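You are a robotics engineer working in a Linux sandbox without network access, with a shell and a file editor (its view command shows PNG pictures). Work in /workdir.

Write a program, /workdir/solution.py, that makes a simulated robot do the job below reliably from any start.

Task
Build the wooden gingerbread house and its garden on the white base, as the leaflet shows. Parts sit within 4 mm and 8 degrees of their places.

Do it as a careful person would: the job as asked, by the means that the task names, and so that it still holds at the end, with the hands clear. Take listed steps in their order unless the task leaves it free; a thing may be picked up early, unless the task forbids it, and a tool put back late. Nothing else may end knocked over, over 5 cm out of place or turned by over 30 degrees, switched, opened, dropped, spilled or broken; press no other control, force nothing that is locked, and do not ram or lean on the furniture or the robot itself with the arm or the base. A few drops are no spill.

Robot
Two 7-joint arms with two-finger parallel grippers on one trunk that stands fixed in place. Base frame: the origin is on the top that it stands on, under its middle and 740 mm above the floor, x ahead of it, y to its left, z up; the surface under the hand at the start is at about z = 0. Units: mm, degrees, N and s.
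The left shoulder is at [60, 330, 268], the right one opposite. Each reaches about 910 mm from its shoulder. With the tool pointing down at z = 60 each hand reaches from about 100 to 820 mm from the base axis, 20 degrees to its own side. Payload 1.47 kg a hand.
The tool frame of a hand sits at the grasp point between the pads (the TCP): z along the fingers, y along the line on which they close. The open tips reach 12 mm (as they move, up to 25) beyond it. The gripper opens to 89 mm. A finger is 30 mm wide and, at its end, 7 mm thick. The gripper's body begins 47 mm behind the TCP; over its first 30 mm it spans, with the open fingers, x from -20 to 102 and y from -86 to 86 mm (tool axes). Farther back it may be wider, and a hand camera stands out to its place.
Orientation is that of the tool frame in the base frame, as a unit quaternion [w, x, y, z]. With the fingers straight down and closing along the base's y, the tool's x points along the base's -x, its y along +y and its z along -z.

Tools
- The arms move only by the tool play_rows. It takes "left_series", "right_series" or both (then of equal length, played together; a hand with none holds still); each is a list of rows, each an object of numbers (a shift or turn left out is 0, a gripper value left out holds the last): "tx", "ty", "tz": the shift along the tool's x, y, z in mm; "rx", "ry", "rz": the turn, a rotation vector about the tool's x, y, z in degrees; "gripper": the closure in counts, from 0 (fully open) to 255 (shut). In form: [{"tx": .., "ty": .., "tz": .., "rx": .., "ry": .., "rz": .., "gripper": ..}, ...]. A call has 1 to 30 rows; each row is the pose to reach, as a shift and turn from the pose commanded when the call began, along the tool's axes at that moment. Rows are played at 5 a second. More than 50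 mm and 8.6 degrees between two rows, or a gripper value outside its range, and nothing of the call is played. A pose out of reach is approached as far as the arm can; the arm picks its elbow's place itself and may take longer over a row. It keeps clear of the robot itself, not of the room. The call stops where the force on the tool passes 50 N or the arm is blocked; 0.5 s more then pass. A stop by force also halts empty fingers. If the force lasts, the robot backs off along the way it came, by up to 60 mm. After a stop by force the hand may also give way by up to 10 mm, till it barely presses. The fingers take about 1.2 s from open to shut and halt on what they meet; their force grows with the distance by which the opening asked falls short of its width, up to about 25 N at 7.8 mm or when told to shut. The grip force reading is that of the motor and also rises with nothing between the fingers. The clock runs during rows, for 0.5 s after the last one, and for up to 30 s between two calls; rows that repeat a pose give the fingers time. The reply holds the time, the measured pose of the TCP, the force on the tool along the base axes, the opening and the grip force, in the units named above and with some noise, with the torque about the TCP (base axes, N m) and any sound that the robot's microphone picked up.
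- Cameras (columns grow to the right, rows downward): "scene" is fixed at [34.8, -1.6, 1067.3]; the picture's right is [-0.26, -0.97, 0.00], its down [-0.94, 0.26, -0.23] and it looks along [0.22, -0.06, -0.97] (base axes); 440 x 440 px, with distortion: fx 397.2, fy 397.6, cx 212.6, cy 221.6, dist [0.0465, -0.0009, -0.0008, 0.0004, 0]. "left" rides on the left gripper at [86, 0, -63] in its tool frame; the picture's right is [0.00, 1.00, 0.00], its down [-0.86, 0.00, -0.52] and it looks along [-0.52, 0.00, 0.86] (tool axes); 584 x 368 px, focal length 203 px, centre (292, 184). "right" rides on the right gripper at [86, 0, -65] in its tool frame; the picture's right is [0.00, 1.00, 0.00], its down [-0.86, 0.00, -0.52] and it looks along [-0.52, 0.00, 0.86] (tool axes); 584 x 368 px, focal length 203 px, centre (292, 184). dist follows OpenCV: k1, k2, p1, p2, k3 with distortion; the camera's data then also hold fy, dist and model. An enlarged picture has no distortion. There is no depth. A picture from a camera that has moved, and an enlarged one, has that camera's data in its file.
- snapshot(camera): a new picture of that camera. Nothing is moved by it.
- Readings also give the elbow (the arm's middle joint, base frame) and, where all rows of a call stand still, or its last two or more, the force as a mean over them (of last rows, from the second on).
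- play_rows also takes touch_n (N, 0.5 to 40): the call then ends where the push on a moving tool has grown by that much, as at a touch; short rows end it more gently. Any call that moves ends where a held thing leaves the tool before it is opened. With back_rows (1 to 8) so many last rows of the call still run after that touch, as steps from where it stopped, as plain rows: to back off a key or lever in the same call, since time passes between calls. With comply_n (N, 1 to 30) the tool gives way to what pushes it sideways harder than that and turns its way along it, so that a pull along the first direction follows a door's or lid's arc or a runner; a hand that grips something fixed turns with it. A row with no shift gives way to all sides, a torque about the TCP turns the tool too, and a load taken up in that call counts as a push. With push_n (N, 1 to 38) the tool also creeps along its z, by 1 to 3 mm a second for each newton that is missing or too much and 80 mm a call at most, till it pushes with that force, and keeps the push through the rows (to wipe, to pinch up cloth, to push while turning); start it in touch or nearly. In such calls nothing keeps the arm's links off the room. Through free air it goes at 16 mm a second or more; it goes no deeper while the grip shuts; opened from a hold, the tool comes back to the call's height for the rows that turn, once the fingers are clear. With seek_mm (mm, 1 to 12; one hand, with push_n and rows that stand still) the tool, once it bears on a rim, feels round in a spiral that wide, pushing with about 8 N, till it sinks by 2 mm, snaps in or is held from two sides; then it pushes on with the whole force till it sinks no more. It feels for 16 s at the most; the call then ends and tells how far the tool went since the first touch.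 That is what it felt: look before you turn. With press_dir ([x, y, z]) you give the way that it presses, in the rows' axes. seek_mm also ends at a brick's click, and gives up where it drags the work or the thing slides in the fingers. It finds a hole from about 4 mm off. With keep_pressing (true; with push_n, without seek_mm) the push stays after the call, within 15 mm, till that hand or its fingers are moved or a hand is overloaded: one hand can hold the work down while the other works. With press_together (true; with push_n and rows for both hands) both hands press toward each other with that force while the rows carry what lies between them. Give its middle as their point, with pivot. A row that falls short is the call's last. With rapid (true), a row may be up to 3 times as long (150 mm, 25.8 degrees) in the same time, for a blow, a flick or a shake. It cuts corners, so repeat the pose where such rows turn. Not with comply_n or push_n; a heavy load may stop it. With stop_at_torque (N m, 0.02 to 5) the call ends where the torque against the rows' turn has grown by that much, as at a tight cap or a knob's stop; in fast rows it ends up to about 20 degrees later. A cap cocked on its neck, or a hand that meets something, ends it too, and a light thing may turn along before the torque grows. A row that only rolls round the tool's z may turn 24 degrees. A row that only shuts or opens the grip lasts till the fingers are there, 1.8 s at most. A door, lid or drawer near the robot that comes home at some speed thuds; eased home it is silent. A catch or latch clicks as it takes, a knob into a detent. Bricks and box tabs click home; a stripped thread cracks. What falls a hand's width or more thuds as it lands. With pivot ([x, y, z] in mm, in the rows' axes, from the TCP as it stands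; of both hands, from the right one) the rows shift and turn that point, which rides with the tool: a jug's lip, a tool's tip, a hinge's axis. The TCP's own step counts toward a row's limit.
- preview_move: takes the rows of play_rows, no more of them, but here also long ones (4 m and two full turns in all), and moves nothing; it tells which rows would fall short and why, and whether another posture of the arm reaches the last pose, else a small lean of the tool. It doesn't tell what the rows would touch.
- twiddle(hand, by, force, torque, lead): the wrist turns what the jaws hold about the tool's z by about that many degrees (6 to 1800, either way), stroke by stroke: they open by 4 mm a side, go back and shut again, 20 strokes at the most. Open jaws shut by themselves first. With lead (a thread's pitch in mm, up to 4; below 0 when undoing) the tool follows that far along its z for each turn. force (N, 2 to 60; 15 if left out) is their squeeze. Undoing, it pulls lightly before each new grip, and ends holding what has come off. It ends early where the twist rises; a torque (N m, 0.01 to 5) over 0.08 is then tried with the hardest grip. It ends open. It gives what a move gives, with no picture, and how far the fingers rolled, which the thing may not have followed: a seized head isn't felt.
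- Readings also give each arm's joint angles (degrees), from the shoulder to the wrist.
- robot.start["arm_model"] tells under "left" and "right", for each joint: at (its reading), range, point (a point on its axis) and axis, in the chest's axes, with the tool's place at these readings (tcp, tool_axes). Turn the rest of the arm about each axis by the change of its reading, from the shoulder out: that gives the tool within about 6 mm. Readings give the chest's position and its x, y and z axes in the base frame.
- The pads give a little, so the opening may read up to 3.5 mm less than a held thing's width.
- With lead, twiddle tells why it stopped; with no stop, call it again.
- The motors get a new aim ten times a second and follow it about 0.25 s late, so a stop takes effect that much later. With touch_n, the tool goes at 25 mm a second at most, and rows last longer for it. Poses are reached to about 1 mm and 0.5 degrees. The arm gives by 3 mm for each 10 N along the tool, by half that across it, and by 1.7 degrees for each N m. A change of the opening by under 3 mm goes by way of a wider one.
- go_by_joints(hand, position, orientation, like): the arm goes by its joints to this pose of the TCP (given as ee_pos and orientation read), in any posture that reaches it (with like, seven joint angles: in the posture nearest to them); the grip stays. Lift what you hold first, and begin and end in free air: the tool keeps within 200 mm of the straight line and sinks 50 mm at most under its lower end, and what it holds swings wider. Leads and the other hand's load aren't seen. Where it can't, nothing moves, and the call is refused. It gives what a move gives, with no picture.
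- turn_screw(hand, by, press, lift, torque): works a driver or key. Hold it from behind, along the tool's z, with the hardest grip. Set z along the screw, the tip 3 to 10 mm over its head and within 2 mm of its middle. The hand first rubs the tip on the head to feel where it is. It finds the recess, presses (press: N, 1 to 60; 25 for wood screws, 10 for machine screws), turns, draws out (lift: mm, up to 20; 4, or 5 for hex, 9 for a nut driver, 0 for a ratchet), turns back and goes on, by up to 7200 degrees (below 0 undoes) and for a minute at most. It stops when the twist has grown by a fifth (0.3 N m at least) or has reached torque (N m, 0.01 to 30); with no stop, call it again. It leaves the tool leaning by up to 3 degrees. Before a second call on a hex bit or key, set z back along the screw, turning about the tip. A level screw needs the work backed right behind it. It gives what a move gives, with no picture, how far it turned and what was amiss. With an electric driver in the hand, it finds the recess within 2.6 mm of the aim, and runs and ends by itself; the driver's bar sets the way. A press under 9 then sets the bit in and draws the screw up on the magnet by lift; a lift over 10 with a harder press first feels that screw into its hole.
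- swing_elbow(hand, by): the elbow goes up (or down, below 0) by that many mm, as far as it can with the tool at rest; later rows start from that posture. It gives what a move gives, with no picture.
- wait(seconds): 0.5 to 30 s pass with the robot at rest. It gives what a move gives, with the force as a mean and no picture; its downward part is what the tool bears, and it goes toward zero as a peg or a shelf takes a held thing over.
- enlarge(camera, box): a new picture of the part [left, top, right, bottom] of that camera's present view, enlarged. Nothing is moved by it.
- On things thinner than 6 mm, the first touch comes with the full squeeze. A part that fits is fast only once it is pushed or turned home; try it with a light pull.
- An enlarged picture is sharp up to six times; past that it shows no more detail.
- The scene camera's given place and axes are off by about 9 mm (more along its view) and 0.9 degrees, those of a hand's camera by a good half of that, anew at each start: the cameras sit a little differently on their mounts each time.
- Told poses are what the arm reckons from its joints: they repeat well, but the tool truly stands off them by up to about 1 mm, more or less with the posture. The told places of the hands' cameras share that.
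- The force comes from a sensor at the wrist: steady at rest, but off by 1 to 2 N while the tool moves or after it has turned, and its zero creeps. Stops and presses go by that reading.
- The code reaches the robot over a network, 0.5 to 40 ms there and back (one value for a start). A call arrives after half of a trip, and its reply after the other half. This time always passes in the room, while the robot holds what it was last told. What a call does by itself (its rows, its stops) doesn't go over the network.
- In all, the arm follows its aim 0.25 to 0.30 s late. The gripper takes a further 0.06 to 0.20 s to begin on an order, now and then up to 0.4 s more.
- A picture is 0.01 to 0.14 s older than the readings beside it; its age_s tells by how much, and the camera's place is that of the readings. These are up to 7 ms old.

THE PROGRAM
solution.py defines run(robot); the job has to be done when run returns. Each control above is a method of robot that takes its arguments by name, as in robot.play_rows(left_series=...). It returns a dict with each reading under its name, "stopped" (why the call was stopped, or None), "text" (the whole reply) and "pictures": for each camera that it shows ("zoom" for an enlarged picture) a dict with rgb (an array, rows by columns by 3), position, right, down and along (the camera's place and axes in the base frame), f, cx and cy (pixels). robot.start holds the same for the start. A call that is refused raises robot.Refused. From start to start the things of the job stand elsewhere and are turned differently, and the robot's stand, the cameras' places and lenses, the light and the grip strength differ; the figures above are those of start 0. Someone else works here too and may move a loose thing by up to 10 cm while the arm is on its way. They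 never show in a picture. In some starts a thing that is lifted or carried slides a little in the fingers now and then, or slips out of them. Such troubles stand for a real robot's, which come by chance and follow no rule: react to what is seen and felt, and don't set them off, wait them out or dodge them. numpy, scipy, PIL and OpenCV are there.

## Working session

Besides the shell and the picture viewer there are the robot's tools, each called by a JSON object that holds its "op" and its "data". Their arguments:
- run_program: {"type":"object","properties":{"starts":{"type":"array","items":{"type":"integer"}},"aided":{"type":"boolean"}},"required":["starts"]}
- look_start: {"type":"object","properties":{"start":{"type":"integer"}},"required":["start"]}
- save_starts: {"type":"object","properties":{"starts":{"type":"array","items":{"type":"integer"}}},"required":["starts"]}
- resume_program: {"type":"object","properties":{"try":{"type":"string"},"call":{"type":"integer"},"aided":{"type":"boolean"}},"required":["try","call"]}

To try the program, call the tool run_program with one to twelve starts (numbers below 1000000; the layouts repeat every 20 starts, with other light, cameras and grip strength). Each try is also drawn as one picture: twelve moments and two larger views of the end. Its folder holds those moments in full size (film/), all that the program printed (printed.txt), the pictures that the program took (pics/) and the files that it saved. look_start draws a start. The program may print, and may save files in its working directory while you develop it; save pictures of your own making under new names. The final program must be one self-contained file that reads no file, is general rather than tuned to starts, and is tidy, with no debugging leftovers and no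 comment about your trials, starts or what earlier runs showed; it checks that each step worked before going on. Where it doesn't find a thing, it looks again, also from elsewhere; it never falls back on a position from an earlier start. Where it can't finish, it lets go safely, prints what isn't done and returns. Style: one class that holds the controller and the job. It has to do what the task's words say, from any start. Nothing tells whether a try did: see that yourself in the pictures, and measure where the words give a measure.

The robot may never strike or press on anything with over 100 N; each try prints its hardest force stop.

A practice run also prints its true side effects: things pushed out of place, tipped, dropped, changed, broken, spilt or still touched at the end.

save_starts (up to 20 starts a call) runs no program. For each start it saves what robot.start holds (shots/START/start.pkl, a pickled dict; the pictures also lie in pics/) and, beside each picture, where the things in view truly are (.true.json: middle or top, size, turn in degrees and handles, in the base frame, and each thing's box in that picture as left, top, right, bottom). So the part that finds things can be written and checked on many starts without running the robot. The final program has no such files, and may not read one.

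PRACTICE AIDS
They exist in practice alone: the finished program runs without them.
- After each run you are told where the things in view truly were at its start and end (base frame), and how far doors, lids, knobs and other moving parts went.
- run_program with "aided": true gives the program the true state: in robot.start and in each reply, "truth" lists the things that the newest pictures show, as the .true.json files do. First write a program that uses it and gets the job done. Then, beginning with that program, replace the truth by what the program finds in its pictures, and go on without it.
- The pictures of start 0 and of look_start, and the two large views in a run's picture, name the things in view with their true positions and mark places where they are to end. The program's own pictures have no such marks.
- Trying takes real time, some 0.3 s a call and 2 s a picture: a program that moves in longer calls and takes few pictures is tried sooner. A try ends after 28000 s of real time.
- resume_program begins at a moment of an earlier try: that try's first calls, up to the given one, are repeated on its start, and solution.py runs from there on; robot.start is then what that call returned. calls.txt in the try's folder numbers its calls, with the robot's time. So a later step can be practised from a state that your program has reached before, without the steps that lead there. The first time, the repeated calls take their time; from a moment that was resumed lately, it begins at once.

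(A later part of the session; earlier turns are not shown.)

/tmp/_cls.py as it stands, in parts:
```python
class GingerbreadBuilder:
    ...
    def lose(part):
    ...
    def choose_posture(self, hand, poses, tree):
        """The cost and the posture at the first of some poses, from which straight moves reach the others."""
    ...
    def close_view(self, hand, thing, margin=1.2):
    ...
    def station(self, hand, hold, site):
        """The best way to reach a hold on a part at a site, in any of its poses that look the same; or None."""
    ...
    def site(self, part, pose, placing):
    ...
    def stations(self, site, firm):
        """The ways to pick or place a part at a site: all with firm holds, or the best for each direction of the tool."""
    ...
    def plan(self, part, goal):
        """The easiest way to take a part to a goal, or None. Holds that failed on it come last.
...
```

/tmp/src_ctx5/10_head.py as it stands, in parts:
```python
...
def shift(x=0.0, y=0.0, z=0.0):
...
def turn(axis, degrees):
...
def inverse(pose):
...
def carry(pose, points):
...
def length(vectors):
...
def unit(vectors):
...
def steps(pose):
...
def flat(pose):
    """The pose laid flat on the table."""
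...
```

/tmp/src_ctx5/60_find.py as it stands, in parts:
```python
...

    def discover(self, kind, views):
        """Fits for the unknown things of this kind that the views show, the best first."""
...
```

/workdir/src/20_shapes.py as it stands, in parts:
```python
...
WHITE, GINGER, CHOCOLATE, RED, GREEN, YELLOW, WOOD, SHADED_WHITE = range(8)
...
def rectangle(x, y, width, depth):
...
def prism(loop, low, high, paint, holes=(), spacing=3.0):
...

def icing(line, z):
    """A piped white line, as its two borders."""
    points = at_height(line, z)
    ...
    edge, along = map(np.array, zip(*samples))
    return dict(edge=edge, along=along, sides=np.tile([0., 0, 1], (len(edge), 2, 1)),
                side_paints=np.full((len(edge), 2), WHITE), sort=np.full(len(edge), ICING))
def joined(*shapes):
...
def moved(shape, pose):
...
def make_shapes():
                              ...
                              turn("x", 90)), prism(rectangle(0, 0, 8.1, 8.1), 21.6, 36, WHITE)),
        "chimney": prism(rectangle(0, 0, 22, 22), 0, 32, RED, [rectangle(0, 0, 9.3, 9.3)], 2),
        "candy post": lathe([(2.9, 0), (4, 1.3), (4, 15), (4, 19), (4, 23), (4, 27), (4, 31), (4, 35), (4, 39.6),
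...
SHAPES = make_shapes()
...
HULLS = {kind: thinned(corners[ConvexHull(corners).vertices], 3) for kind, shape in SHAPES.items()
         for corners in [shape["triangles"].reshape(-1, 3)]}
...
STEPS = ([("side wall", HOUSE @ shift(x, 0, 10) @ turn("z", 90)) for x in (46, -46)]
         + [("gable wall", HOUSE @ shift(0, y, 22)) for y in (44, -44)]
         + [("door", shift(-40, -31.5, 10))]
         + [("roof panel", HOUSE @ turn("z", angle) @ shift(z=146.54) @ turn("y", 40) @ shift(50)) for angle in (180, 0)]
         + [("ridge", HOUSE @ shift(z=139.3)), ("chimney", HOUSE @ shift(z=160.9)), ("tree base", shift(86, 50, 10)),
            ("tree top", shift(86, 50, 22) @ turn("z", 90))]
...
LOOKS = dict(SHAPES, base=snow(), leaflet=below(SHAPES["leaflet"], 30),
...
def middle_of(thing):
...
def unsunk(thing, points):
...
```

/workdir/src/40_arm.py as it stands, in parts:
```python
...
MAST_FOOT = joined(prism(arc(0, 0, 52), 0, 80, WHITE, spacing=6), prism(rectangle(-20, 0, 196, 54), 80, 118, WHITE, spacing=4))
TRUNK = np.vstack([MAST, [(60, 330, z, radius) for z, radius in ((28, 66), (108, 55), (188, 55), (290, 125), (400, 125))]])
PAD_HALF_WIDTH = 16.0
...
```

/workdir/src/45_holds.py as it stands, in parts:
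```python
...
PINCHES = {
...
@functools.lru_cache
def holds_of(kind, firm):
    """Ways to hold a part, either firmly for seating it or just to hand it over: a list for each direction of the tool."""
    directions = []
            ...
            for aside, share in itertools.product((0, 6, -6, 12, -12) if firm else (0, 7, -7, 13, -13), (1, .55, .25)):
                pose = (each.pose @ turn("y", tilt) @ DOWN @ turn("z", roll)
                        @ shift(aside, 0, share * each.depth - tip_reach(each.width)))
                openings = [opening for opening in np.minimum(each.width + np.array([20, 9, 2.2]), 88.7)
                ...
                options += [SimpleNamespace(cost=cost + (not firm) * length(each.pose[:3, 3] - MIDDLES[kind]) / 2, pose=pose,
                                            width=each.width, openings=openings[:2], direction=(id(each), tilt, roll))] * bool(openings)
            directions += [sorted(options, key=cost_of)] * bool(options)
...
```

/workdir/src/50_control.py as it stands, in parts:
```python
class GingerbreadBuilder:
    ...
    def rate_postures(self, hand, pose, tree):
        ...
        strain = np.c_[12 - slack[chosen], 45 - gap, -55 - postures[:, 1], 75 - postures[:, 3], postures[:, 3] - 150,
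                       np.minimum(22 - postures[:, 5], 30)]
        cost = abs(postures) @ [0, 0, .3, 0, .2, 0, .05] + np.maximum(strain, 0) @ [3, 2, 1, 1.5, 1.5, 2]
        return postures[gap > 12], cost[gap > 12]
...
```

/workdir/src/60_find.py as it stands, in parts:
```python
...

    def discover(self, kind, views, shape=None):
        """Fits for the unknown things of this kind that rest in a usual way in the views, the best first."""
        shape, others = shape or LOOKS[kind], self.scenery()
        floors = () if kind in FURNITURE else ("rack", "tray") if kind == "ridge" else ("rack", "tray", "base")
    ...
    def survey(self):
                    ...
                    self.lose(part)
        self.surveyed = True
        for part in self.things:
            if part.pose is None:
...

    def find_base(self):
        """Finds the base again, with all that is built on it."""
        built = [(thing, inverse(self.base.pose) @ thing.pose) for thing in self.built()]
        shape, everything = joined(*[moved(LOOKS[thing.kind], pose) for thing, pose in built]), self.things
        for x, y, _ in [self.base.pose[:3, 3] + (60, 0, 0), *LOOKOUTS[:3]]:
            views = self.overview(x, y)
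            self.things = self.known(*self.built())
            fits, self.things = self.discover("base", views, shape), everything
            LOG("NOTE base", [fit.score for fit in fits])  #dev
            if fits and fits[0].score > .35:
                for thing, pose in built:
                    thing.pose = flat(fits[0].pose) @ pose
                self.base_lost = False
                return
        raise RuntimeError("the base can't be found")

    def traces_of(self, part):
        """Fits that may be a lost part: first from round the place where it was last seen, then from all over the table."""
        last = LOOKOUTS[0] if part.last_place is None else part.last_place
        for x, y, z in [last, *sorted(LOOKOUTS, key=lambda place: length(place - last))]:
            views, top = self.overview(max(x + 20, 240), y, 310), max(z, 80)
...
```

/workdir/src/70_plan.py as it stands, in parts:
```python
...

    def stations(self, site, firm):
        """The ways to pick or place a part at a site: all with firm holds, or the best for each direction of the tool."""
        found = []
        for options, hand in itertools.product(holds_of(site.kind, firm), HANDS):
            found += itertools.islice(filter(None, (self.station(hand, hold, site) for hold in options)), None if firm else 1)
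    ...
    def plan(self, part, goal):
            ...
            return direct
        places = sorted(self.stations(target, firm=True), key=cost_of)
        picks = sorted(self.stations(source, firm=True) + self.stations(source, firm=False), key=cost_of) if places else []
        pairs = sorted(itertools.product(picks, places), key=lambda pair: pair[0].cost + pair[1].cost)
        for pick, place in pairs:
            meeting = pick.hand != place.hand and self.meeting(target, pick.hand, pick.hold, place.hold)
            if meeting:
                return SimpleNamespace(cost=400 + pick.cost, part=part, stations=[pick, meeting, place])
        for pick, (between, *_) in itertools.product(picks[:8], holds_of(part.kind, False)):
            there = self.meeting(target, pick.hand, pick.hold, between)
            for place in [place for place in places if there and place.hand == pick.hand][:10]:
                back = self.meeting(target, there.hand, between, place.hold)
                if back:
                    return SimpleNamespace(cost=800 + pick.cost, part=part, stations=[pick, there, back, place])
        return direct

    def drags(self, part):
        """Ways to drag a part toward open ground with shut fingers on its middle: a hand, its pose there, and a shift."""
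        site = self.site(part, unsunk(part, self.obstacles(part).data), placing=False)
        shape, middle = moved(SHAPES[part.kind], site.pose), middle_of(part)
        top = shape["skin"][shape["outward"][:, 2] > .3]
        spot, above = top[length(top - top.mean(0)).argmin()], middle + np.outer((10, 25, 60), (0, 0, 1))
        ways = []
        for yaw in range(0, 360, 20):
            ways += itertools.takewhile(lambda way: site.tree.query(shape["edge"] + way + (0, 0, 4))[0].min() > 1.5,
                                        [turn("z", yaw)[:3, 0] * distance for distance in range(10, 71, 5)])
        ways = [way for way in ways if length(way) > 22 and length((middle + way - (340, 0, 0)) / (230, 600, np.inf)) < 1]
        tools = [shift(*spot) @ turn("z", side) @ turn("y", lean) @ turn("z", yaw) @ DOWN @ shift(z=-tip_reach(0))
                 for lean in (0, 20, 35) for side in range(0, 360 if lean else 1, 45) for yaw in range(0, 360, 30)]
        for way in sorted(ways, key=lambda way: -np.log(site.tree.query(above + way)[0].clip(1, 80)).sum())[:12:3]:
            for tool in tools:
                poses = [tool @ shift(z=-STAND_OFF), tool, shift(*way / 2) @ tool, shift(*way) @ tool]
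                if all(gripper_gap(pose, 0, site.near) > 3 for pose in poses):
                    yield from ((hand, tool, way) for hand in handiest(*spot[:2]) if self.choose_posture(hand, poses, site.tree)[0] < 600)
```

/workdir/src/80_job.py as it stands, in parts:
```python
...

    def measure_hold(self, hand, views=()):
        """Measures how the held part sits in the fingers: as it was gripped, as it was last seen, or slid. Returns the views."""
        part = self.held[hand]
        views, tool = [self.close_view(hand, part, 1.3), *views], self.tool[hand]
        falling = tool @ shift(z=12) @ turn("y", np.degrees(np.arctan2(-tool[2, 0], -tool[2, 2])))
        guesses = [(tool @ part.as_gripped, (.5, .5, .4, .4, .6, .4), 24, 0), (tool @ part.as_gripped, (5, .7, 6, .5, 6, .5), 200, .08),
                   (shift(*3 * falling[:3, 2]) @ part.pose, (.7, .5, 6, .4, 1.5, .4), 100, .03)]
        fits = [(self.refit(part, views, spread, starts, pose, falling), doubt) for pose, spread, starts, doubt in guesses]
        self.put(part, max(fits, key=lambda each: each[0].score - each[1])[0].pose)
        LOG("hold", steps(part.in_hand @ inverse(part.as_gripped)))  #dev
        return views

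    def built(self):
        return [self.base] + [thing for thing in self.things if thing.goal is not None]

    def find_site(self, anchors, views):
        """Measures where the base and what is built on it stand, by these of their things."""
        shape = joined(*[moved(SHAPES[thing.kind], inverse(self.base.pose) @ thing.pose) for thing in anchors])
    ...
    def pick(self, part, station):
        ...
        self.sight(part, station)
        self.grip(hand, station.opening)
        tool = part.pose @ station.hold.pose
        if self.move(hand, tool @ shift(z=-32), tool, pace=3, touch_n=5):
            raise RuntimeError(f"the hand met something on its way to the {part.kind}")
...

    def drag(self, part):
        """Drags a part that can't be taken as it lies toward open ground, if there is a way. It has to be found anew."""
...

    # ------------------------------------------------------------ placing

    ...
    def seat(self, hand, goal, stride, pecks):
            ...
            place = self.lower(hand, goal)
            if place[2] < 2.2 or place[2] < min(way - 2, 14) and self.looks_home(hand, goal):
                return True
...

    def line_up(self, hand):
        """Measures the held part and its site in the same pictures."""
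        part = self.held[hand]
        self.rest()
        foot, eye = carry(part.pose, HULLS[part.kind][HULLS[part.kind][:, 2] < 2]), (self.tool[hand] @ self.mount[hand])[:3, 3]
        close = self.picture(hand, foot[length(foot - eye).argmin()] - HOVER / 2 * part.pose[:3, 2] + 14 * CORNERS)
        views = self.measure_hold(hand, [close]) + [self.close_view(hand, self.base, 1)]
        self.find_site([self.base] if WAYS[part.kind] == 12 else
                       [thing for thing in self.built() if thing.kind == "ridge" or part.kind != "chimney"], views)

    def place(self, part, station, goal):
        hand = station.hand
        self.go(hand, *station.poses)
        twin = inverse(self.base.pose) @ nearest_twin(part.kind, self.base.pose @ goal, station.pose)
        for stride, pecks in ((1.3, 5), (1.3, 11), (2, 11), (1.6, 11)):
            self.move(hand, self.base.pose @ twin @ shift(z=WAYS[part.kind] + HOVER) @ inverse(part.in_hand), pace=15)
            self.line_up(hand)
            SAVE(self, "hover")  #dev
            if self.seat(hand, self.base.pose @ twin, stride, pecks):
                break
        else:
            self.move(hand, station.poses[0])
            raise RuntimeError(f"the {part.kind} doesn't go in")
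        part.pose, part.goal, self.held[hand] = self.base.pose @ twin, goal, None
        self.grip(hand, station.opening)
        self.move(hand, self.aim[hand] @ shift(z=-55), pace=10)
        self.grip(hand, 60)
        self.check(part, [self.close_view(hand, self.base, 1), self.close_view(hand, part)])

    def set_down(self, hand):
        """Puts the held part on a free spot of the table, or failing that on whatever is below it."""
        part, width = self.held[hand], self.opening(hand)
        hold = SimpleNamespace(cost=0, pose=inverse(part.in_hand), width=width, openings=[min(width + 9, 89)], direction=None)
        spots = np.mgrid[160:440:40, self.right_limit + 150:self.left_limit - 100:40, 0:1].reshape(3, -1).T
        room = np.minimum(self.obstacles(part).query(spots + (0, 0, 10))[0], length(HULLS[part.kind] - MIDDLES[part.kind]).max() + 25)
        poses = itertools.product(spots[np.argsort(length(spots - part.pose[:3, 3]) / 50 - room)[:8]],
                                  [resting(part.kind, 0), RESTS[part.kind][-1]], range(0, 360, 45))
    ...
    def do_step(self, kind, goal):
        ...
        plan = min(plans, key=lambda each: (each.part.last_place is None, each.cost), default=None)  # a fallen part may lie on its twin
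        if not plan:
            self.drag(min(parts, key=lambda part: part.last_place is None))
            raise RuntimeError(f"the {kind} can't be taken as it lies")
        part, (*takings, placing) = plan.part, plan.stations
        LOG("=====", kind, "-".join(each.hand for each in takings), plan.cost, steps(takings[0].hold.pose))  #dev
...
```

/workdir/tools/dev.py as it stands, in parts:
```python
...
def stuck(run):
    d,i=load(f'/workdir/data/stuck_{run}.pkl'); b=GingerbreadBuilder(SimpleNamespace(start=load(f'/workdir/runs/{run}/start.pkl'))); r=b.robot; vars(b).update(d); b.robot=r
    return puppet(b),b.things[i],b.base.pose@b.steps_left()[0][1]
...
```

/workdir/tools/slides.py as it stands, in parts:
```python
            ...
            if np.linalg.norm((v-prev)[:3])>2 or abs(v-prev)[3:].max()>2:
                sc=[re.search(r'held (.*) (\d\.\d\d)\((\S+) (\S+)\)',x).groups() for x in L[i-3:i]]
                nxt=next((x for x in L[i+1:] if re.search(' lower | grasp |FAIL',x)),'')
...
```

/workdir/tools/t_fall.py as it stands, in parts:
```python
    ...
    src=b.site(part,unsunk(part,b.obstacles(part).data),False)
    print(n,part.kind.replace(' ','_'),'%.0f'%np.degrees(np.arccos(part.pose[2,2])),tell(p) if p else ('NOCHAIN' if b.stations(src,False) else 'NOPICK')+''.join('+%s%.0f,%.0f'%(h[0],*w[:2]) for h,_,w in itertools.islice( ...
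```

View /workdir/v/a.png

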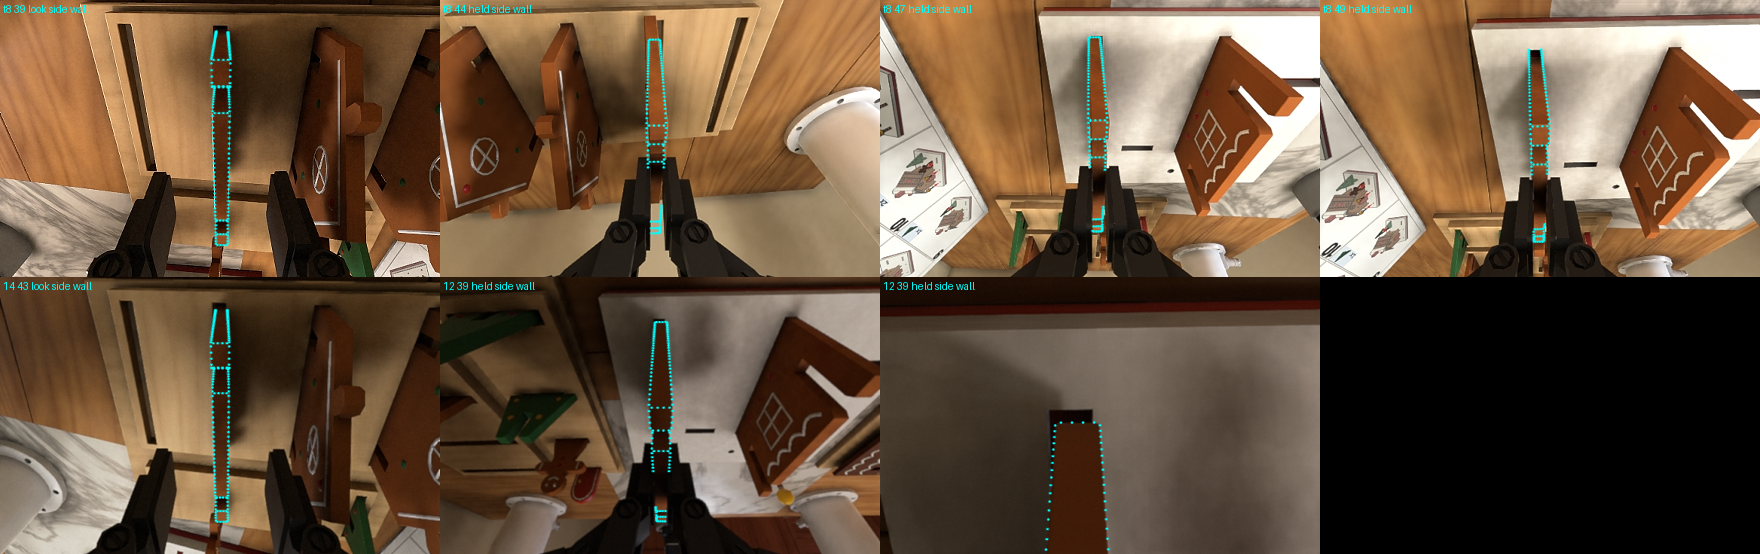

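```bash
cd /workdir && python3 - <<'E'
exec(open('/workdir/tools/ed.py').read())
between('src/80_job.py','    def measure_hold(','    def built(','''    def measure_hold(self, hand, views=()):
        """Measures how the held part sits in the fingers. The more it seems to have moved, the better that has to fit."""
        part = self.held[hand]
        views, tool = [self.close_view(hand, part, 1.4), *views], self.tool[hand]
        falling, gripped = tool @ shift(z=12) @ turn("y", np.degrees(np.arctan2(-tool[2, 0], -tool[2, 2]))), tool @ part.as_gripped
        fits = [self.refit(part, views, spread, starts, pose, falling) for pose, spread, starts in (
            (gripped, (.5, .5, .4, .4, .6, .4), 24), (gripped, (3, 1, 5, .5, 1, .5), 100), (gripped, (4, .7, 5, .5, 12, .5), 300),
            (shift(*3 * falling[:3, 2]) @ part.pose, (.7, .5, 6, .4, 1.5, .4), 100))]
        best = max(fits, key=lambda fit: fit.score - np.minimum(misfit(part.kind, fit.pose, gripped) * (.015, .035), (.06, .28)).sum())
        if best.score < .2 and best.points > 60:
            raise RuntimeError(f"the {part.kind} has shifted too far in the fingers")
        if best.score > .35:
            self.put(part, best.pose)
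        LOG("hold", steps(part.in_hand @ inverse(part.as_gripped)))  #dev
        return views

''')
between('src/80_job.py','    def line_up(','    def set_down(','''    def line_up(self, hand):
        """Measures the held part and its site in the same pictures. Returns how far the seat is off its place on the base."""
        part = self.held[hand]
        self.rest()
        foot, eye = carry(part.pose, HULLS[part.kind][HULLS[part.kind][:, 2] < 2]), (self.tool[hand] @ self.mount[hand])[:3, 3]
        close = self.picture(hand, foot[length(foot - eye).argmin()] - HOVER / 2 * part.pose[:3, 2] + 14 * CORNERS)
        views = self.measure_hold(hand, [close]) + [self.close_view(hand, self.base, 1)]
        self.find_site([self.base] if WAYS[part.kind] == 12 else self.built(), views)
        if part.kind != "chimney":
            return np.zeros(3)
        ridge = next(thing for thing in self.built() if thing.kind == "ridge")
        return middle_of(self.refit(ridge, views, (1, 1.2, .7, .3, .3, .5))) - middle_of(ridge)

    def place(self, part, station, goal):
        hand = station.hand
        self.go(hand, *station.poses)
        twin = inverse(self.base.pose) @ nearest_twin(part.kind, self.base.pose @ goal, station.pose)
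        for stride, pecks in ((1.3, 5), (1.3, 11), (2, 11), (1.6, 11)):
            self.move(hand, self.base.pose @ twin @ shift(z=WAYS[part.kind] + HOVER) @ inverse(part.in_hand), pace=15)
            offset = self.line_up(hand)
            SAVE(self, "hover")  #dev
            if self.seat(hand, shift(*offset) @ self.base.pose @ twin, stride, pecks):
                break
        else:
            self.move(hand, station.poses[0])
            raise RuntimeError(f"the {part.kind} doesn't go in")
        lengthwise = self.base.pose[:3, 1]
        if abs(offset @ lengthwise) > 1:  # the chimney slides the ridge to the middle of the roof
            self.move(hand, shift(*-lengthwise * (offset @ lengthwise)) @ self.aim[hand], pace=.7)
        part.pose, part.goal, self.held[hand] = self.base.pose @ twin, goal, None
        self.grip(hand, station.opening)
        self.move(hand, self.aim[hand] @ shift(z=-55), pace=10)
        self.grip(hand, 60)
        self.check(part, [self.close_view(hand, self.base, 1), self.close_view(hand, part)])

''')
sub('src/80_job.py','if place[2] < 2.2 or place[2]','if abs(place[2]) < 2.2 or place[2]',
'''        self.grip(hand, station.opening)
        tool = part.pose @ station.hold.pose
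''','''        tool, points = part.pose @ station.hold.pose, self.obstacles(part).data
        if gripper_gap(unsunk(part, points) @ station.hold.pose, station.opening, points) < -1:
            raise RuntimeError(f"there is less room round the {part.kind} than it seemed")
        self.grip(hand, station.opening)
''','''        if not plan:
            self.drag(''','''        if not plan and not self.stations(self.site(parts[0], self.base.pose @ goal, placing=True), firm=True):
            self.base_lost = True
            raise RuntimeError(f"the place of the {kind} can't be reached")
        if not plan:
            self.drag(''')
sub('src/40_arm.py','''TRUNK = np.vstack([MAST, [(60, 330, z, radius) for z, radius in ((28, 66), (108, 55), (188, 55), (290, 125), (400, 125))]])''',
'''TRUNK = np.vstack([MAST, BALLS[:4, 1:] + (*SHOULDER * MIRROR["left"], 0)])  # as the right arm meets it
SWEEP = np.array([(60, 330, 290), (60, 330, 400)])  # the other shoulder turns within 125 mm of these points''')
sub('src/50_control.py','''                       np.minimum(22 - postures[:, 5], 30)]
        cost = abs(postures) @ [0, 0, .3, 0, .2, 0, .05] + np.maximum(strain, 0) @ [3, 2, 1, 1.5, 1.5, 2]''',
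'''                       np.minimum(22 - postures[:, 5], 30), 45 - gap_between(balls * MIRROR[hand], RADII, SWEEP, 125)]
        cost = abs(postures) @ [0, 0, .3, 0, .2, 0, .05] + np.maximum(strain, 0) @ [3, 2, 1, 1.5, 1.5, 2, 3]''')
sub('tools/slides.py','L[i-3:i]','L[i-4:i]')
E
cat > /tmp/a.py <<'E'
exec(open('/workdir/tools/dev.py').read())
import re
# replay measure_hold on recorded cases
for run,call in (('031_start1',448),('031_start12',574),('031_start4',565),('031_start8',653),('031_start8',186),('031_start8',194),('031_start12',166),('031_start14',325),('029_start78',401),('029_start69',358)):
    n=[int(l.split()[2][1:]) for l in open(f'/workdir/runs/{run}/log.txt') if l.split()[0]==str(call) and ' held ' in l]
    k=record(run,n[0]); b=blank(); h=k.views[0].hand; b.tool=k.tool; b.things=[SimpleNamespace(kind=q,pose=P) for q,P in k.things]
    part=min([t for t in b.things if t.kind==k.name],key=lambda t:length(t.pose[:3,3]-k.prior[:3,3])); b.held[h]=part
    part.as_gripped=inverse(b.tool[h])@k.prior; part.in_hand=inverse(b.tool[h])@part.pose; b.close_view=lambda *a:k.views[0]
    S=[]; SHOW=lambda t,v,s,f,*a:S.append('%.2f'%f.score)
    try: b.measure_hold(h,k.views[1:])
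    except RuntimeError as e: print(e)
    print(run,call,k.name,*S,steps(part.in_hand@inverse(part.as_gripped))[[0,2,4]])
b=puppet(resumed('031_start2',163 if glob.glob('/workdir/runs/031_start2/state163.pkl') else 164))
for k,G in b.steps_left():
    c=[t for t in b.things if t.kind==k and t.goal is None]; ok=[(p,t) for t in c for p in [b.plan(t,b.base.pose@G)] if p]; t=c[0]
    if not ok: print(k,'NONE',end='|')
    else:
        p,t=min(ok,key=lambda p:p[0].cost); print(k[:4],tell(p),end='|')
        try: rehearse(b,t,p.stations)
        except RuntimeError as e: print('<%s>'%e,end=''); b.held=dict.fromkeys(HANDS)
    t.pose=b.base.pose@G; t.goal=G
E
ls runs/031_start2/state1* | tr '\n' ' '; python3 /tmp/a.py
```

```text
runs/031_start2/state120.pkl runs/031_start2/state131.pkl runs/031_start2/state157.pkl runs/031_start2/state165.pkl runs/031_start2/state172.pkl runs/031_start2/state191.pkl the ridge has shifted too far in the fingers
031_start1 448 ridge 0.03 0.06 0.11 0.06 [ 0. -0.  0.]
031_start12 574 chimney 0.52 0.63 0.78 0.64 [-2.24  2.38  0.55]
031_start4 565 chimney 0.53 0.83 1.00 0.46 [-0.5  -0.85 -3.23]
031_start8 653 chimney 0.60 0.58 0.80 0.59 [-0.26 -0.07 -0.16]
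031_start8 186 side wall 0.36 0.39 0.37 0.44 [ 2.85  9.76 -0.7 ]
031_start8 194 side wall 0.46 0.54 0.60 0.79 [ 4.93 18.17  0.5 ]
031_start12 166 side wall 0.75 0.91 0.92 0.92 [ 1.14  2.43 -0.38]
031_start14 325 gable wall 0.73 0.81 0.84 0.84 [ 0.1   5.03 -0.22]
029_start78 401 chimney 0.44 0.96 0.82 0.47 [-1.73  0.03  0.55]
029_start69 358 chimney 0.65 0.73 0.78 0.72 [-0.54 -0.07  0.04]Traceback (most recent call last):
  File "/tmp/a.py", line 13, in <module>
    b=puppet(resumed('031_start2',163 if glob.glob('/workdir/runs/031_start2/state163.pkl') else 164))
             ~~~~~~~^^^^^^^^^^^^^^^^^^^^^^^^^^^^^^^^^^^^^^^^^^^^^^^^^^^^^^^^^^^^^^^^^^^^^^^^^^^^^^^^^
  File "<string>", line 81, in resumed
  File "<string>", line 9, in load
FileNotFoundError: [Errno 2] No such file or directory: '/workdir/runs/031_start2/state164.pkl'
```

```bash
cd /workdir && python3 - <<'E'
exec(open('/workdir/tools/ed.py').read())
sub('src/20_shapes.py','''def icing(line, z):
    """A piped white line, as its two borders."""''','''def icing(line, z, width=1.7):
    """A white line on a face, as its two borders."""''','''    return dict(edge=edge, along=along,''','''    return dict(edge=edge + np.cross(along, (0, 0, width / 2 - .85)), along=along,''',
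'''        "chimney": prism(rectangle(0, 0, 22, 22), 0, 32, RED, [rectangle(0, 0, 9.3, 9.3)], 2),''',
'''        "chimney": joined(prism(rectangle(0, 0, 22, 22), 0, 32, RED, [rectangle(0, 0, 9.3, 9.3)], 2),
                          *[moved(icing([(-10, z), (10, z)], 11.1, .7), turn("z", angle) @ turn("x", 90))
                            for z in (8, 16, 24) for angle in range(0, 360, 90)]),''')
E
sed -i "s/^b=puppet(resumed.*/b=puppet(resumed('031_start2',165))/; s/('031_start8',186),('031_start8',194),('031_start12',166),('031_start14',325),//; s/('031_start1',448),//" /tmp/a.py; python3 /tmp/a.py; cat > /tmp/b.py <<'E'
exec(open('/workdir/tools/dev.py').read())
ims=[]
for run,n in (('031_start12',146),('031_start4',148),('029_start69',102),('031_start8',166)):
    k=record(run,n); f=fit_shape(k.shape,k.prior,k.views,k.others,(1,1,1,.5,.5,.5),k.about); print('%.2f'%f.score,steps(inverse(k.about)@f.pose@inverse(k.prior)@k.about))
    ims.append(overlay(k.views[-1],[moved(k.shape,f.pose)],size=400))
tile(ims,'/workdir/v/a.png')
E
python3 /tmp/b.py
```

```text
031_start12 574 chimney 0.61 0.64 0.76 0.68 [-0.66  0.43  0.37]
031_start4 565 chimney 0.63 0.90 0.90 0.90 [-0.89 -0.04  0.06]
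031_start8 653 chimney 0.60 0.58 0.80 0.59 [-0.26 -0.07 -0.16]
029_start78 401 chimney 0.64 0.98 0.81 0.64 [-0.6  -1.03  0.55]
029_start69 358 chimney 0.69 0.74 0.84 0.77 [-1.83 -0.47  1.98]
gable wall NONE|gabl L0/0:81|door NONE|roof L0/40:51|roof L10/28:94|ridg L15/15:80|chim L1/0:73|tree L15/15:100|tree L15/15:109|candy post NONE|cand R15/15:131|figu R15/15:68|0.62 [-0.04  0.1   0.19  0.02  0.08  0.07]
0.90 [-0.57 -1.01 -0.52  0.03  0.03 -0.05]
0.71 [ 0.05 -0.26 -0.82  0.14  0.07 -0.  ]
0.91 [-0.19  0.06  0.14  0.13  0.07  0.09]
```

View /workdir/v/a.png

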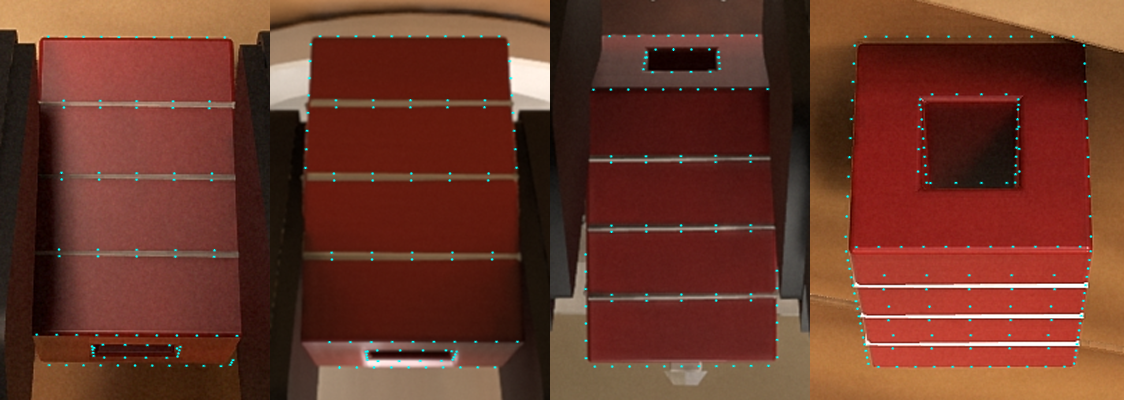

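```bash
cd /workdir && cat > tools/t_base.py <<'E'
exec(open('/workdir/tools/dev.py').read())
rng=np.random.default_rng(1)
def LOG(*a): print('%.2f'%max(np.ravel(a[1]),default=0),end='')
for run in sys.argv[1:]:
    seen=set()
    for l in open(f'/workdir/runs/{run}/log.txt'):
        if ' anyhow ' not in l: continue
        k=record(run,int(l.split()[2][1:]))
        if len(k.views)!=5: continue
        b=blank(); [b.add(q,P) for q,P in k.things]; b.base=b.things[0]; P=b.base.pose
        for t in b.things:
            for q,G in STEPS:
                if q==t.kind and misfit(q,t.pose,P@G)[0]<1: t.goal=G
        n=len(b.built())
        if n in seen or length(k.views[0].tool[:2,3]-P[:2,3])>230: continue
        seen.add(n); D=shift(*P[:3,3]+np.r_[rng.normal(size=2)*50,0])@turn('z',rng.normal()*10)@shift(*-P[:3,3])
        for t in b.built(): t.pose=D@t.pose
        V=[k.views]; b.overview=lambda *a:V.pop() if V else []; print(' n%d:'%(n-1),end='')
        try: b.find_base(); print('(%.0f,%.0f)'%tuple(misfit('base',b.base.pose,P)),end='')
        except RuntimeError: print('X',end='')
    print(flush=True)
E
python3 - <<'E'
exec(open('/workdir/tools/ed.py').read())
between('src/60_find.py','    def find_base(','    def traces_of','''    def find_base(self):
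        """Finds the base again, with all that is built on it."""
        built = [(thing, inverse(self.base.pose) @ thing.pose) for thing in self.built()]
        shape, others = joined(*[moved(SHAPES[thing.kind], pose) for thing, pose in built]), self.scenery(*self.built())
        for x, y, _ in [self.base.pose[:3, 3] + (40, 0, 0), *LOOKOUTS[:3]]:
            views = self.overview(max(x, 240), y)
            seeds = [shift(*aside) @ self.base.pose for aside in itertools.product(range(-100, 101, 25), repeat=2)]
            seeds += [pose for view in views[:1] for _, pose in search(view, LOOKS["base"], [], (0, 360))]
            for spread, count in (((10, 10, 1, .2, .2, 6), 1), ((4, 4, 2, .3, .3, 2), 5)):
                fits = sorted((fit_shape(shape, flat(pose), views[:count], others, spread, pose) for pose in seeds), key=score_of)
                seeds = [fit.pose for fit in fits[-5:]]
            LOG("NOTE base", fits[-1].score)  #dev
            if fits[-1].score > .45:
                for thing, pose in built:
                    thing.pose = flat(fits[-1].pose) @ pose
                self.base_lost = False
                return
        raise RuntimeError("the base can't be found")

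''')
sub('src/60_find.py','def discover(self, kind, views, shape=None):','def discover(self, kind, views):','shape or LOOKS[kind]','LOOKS[kind]')
E
time tools/par.sh tools/t_base.py 031_start{1,4,8,12,14,17,19}
```

```text
 n4:0.78(1,0) n12:0.80(1,0) n13:0.68(2,0)
 n1:0.83(0,0) n4:0.79(1,0) n6:0.85(1,0)
 n4:0.78(1,0)
 n4:0.79(1,0) n9:0.60(1,0) n13:0.65(1,0)
 n4:0.79(2,0) n9:0.58(1,0) n11:0.69(1,0)
 n9:0.66(2,1) n10:0.61(2,0)
 n4:0.82(1,0) n10:0.74(2,0)
real	3m7.786s
user	4m51.722s
sys	0m20.098s
```

```bash
cd /workdir && cat > tools/mkstuck.py <<'E'
exec(open('/workdir/tools/dev.py').read())
for a in sys.argv[1:]:
    run,n=a.split(':'); b=resumed(run,int(n)); kind=b.steps_left()[0][0]
    l=[l for l in open(f'/workdir/runs/{run}/log.txt') if int(l.split()[0])<=int(n) and ' anyhow ' in l][-1]
    i=[t.pose is None for t in b.things].index(True); b.things[i].pose=record(run,int(l.split()[2][1:])).pose
    pickle.dump((vars(b)|{'robot':None},i),open(f'/workdir/data/stuck_{run}.pkl','wb'))
E
python3 tools/mkstuck.py 031_start12:724 031_start14:391 031_start17:633 031_start4:975; cat > tools/why.py <<'E'
__name__='x'; exec(open('/workdir/tools/show_fall.py').read())
ims=[]
for run in sys.argv[1:]:
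    b,part,goal=stuck(run) if 'start' in run else fall(run); kind=part.kind; ims.append(render(b,part,350,260))
    src=b.site(part,unsunk(part,b.obstacles(part).data),False); out=[]
    for p in PINCHES[kind]:
        best=(-9,0,0)
        for options in holds_of(kind,False):
            for h in options:
                for tw in SYMMETRIES[kind] if h.direction[0]==id(p) else []:
                    T=src.pose@tw@h.pose
                    if T[2,2]<-.35: best=max(best,(max(min(gripper_gap(T,h.width,src.near),*[gripper_gap(T@shift(z=-k),o,src.near) for k in(0,35)]) for o in h.openings),T[2,2],T),key=lambda x:x[0])
        out.append('w%.0f:%.1f'%(p.width,best[0])+(str([round(min(b.choose_posture(hd,[best[2]@shift(z=-75),best[2]],src.tree)[0],999)) for hd in HANDS]) if best[0]>0 else ''))
    print(run,kind,middle_of(part).round(),*out)
tile(ims,'/workdir/v/a.png',labels=sys.argv[1:])
E
python3 tools/why.py 031_start{12,14,17,4} 183
```

```text
031_start12 tree top [485.  78.  12.] w8:-9.0 w8:-2.6 w64:-9.0 w82:-6.0 w60:-9.0
031_start14 door [326. 347.  18.] w34:-0.6 w8:-9.0 w8:-9.0 w34:-5.4 w63:-5.6
031_start17 tree top [461.  -7.  16.] w8:-9.0 w8:-9.0 w64:-0.7 w82:-4.6 w60:-1.3
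031_start4 candy post [ 518. -124.    9.] w22:-0.9 w8:-3.2
183 figure [336. 178.  18.] w8:-9.0 w8:-7.7 w40:2.3[999, 999] w24:-9.0 w54:-8.1 w80:0.4[351, 999]
```

View /workdir/v/a.png

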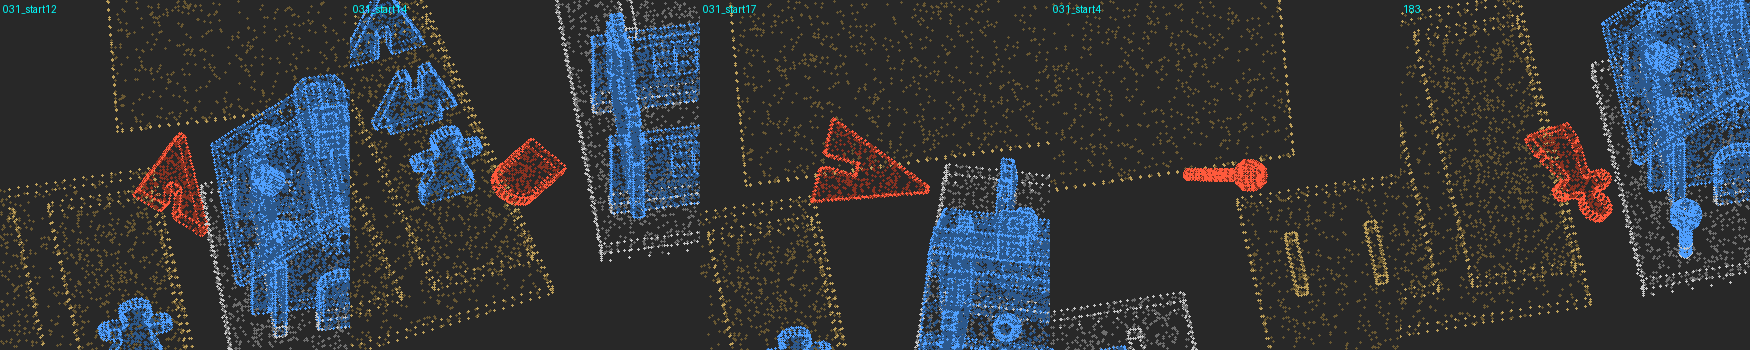

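```bash
cd /workdir && python3 - <<'E'
exec(open('/workdir/tools/ed.py').read())
sub('src/45_holds.py','''def holds_of(kind, firm):
    """Ways to hold a part, either firmly for seating it or just to hand it over: a list for each direction of the tool."""''',
'''def holds_of(kind, firm, cant=0):
    """Ways to hold a part, either firmly for seating it or just to hand it over: a list for each direction of the tool.

    The hand may be canted toward one finger, to reach into a corner.
    """''','''                pose = (each.pose @ turn("y", tilt) @ DOWN @ turn("z", roll)
                        @ shift(aside, 0, share * each.depth - tip_reach(each.width)))''',
'''                depth = share * each.depth + each.width / 2 * np.sin(np.radians(abs(cant)))
                pose = (each.pose @ turn("y", tilt) @ turn("x", 180 + cant) @ turn("z", roll)
                        @ shift(aside, 0, depth - tip_reach(each.width)))''','direction=(id(each), tilt, roll))','direction=(id(each), tilt, cant, roll))')
sub('src/70_plan.py','def stations(self, site, firm):','def stations(self, site, firm, cant=0):','itertools.product(holds_of(site.kind, firm), HANDS)','itertools.product(holds_of(site.kind, firm, cant), HANDS)')
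between('src/70_plan.py','        places = sorted(self.stations(target',None,'''        places = sorted(self.stations(target, firm=True), key=cost_of)
        for cant in (0, 10, -10, 20, -20) if places else ():
            picks = sorted(self.stations(source, False, cant) + ([] if cant else self.stations(source, firm=True)), key=cost_of)
            stations = self.relay(picks, places, target)
            if stations:
                return SimpleNamespace(cost=400 * (len(stations) - 2) + stations[0].cost, part=part, stations=stations)
        return direct

    def relay(self, picks, places, site):
        """One of these picks and one of these placings, with one or two meetings of the hands between them; or None."""
        for pick, place in sorted(itertools.product(picks, places), key=lambda pair: pair[0].cost + pair[1].cost):
            meeting = pick.hand != place.hand and self.meeting(site, pick.hand, pick.hold, place.hold)
            if meeting:
                return [pick, meeting, place]
        for pick, (between, *_) in itertools.product(picks[:8], holds_of(site.kind, False)):
            there = self.meeting(site, pick.hand, pick.hold, between)
            for place in [place for place in places if there and place.hand == pick.hand][:10]:
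                back = self.meeting(site, there.hand, between, place.hold)
                if back:
                    return [pick, there, back, place]
        return None

    def ways_out(self, part):
        """Strokes that would drag a part toward open ground, the best first: a spot on the part, and a shift."""
        tree, middle = self.obstacles(part), middle_of(part)
        shape = moved(SHAPES[part.kind], unsunk(part, tree.data))
        top, above, ways = shape["skin"][shape["outward"][:, 2] > .3], middle + np.outer((10, 25, 60), (0, 0, 1)), []
        for yaw in range(0, 360, 20):
            ways += itertools.takewhile(lambda way: tree.query(shape["edge"] + way + (0, 0, 4))[0].min() > 1.5,
                                        [turn("z", yaw)[:3, 0] * distance for distance in range(10, 71, 5)])
        ways = [way for way in ways if length(way) > 22 and length((middle + way - (340, 0, 0)) / (230, 600, np.inf)) < 1]
        ways.sort(key=lambda way: self.random.normal(0, .2) - np.log(tree.query(above + way)[0].clip(1, 80)).sum())
        return [(top[length(top - top.mean(0)).argmin()], way) for way in ways[:12]]

    def ways_back(self):
        """Strokes that would pull a base that was moved toward where it first stood."""
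        way = self.base.last_place - middle_of(self.base)
        way = unit(way) * min(length(way), 40)
        spots = carry(self.base.pose, [(x, y, 22) for x in (-110, -55, 0, 55, 110) for y in (-85, -30, 20, 85)])
        return [(spot, way) for spot in sorted(spots, key=lambda spot: -unit(spot - middle_of(self.base)) @ way)[:4] if length(way) > 10]

    def fingerings(self, thing, strokes):
        """Ways to make these strokes on a thing with shut fingers: a hand, its pose on the thing, and the shift."""
        site = self.site(thing, thing.pose, placing=False)
        turnings = [turn("z", side) @ turn("y", lean) @ turn("z", yaw) @ DOWN
                    for lean in (0, 20, 35) for side in range(0, 360 if lean else 1, 45) for yaw in range(0, 360, 30)]
        for (spot, way), turning in itertools.product(strokes, turnings):
            tool = shift(*spot) @ turning @ shift(z=-tip_reach(0))
            poses = [tool @ shift(z=-STAND_OFF), tool, shift(*way / 2) @ tool, shift(*way) @ tool]
            if all(gripper_gap(pose, 0, site.near) > 3 for pose in poses):
                yield from ((hand, tool, way) for hand in handiest(*spot[:2]) if self.choose_posture(hand, poses, site.tree)[0] < 700)

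''')
between('src/80_job.py','    def drag(','    # ------------------------------------------------------------ placing','''    def drag(self, thing, strokes, force):
        """Drags a thing by the first of these strokes that can be made, pressing on it with shut fingers."""
        for hand, tool, way in itertools.islice(self.fingerings(thing, strokes), 1):
            self.grip(hand, 0)
            self.go(hand, tool @ shift(z=-STAND_OFF), tool, shift(*way) @ tool)
            self.move(hand, tool @ shift(z=-25), pace=10)
            self.move(hand, tool @ shift(z=5), pace=2, touch_n=2.5)
            LOG("NOTE drag", way, steps(inverse(tool) @ self.tool[hand])[:3], STATE(self, hand))  #dev
            self.move(hand, *[self.aim[hand]] * 5, shift(*way) @ self.aim[hand], pace=4, push_n=force, press_dir=(-tool[2, :3]).tolist())
            LOG("dragged", self.tool[hand][:3, 3] - tool[:3, 3], STATE(self, hand))  #dev
            self.move(hand, self.aim[hand] @ shift(z=-STAND_OFF), pace=10)

''')
between('src/80_job.py','        if not plan and not self.stations','        part, (*takings','''        if not plan and not self.stations(self.site(parts[0], self.base.pose @ goal, placing=True), firm=True):
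            self.base_lost = True
            self.drag(self.base, self.ways_back(), 18)
            raise RuntimeError(f"the place of the {kind} can't be reached")
        if not plan:
            part = min(parts, key=lambda each: each.last_place is None)
            self.drag(part, self.ways_out(part), 4)
            self.lose(part)
            raise RuntimeError(f"the {kind} can't be taken as it lies")
''')
sub('src/60_find.py','        self.surveyed = True\n','        self.surveyed, self.base.last_place = True, middle_of(self.base)\n')
sub('tools/t_fall.py','b.drags(part)','b.fingerings(part,b.ways_out(part))')
E
cat > /tmp/a.py <<'E'
exec(open('/workdir/tools/dev.py').read())
for run in sys.argv[1:]:
    b,part,goal=stuck(run); t=time.time(); p=b.plan(part,goal); print(run,p and (tell(p),p.stations[0].hold.direction[1:]),'%.0fs'%(time.time()-t),[(h,w) for h,_,w in itertools.islice(b.fingerings(part,b.ways_out(part)),1)])
E
tools/par.sh /tmp/a.py 031_start{12,14,17,4}; tools/par.sh tools/t_fall.py 50 82 92 152 57 75 70 100 45 183 119 163 189| tr '\n' '|'
```

```text
031_start12 None 39s []
031_start17 None 13s [('left', array([-25.,   0.,   0.]))]
031_start14 None 21s []
031_start4 None 22s [('right', array([-30.  ,  51.96,   0.  ]))]
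50 tree_top 76 NOPICK+l30,-52 17|92 roof_panel 165 RL63/28:537 24|57 side_wall 155 NOPICK+l-12,69 18|70 tree_base 90 NOPICK+l33,-56 18|45 candy_post 81 NOPICK+r12,-69 49|119 roof_panel 176 NOPICK+r70,0 6|189 roof_panel 157 RL58/40:510 2|82 tree_top 95 NOPICK+l35,-61 17|152 tree_base 90 NOPICK+l-17,30 21|75 tree_base 6 NOCHAIN+l-11,-64 12|100 tree_top 99 RLR32/15:899 7|183 figure 103 LR46/0:520 15|163 roof_panel 165 NOPICK+r-45,0 30|
```

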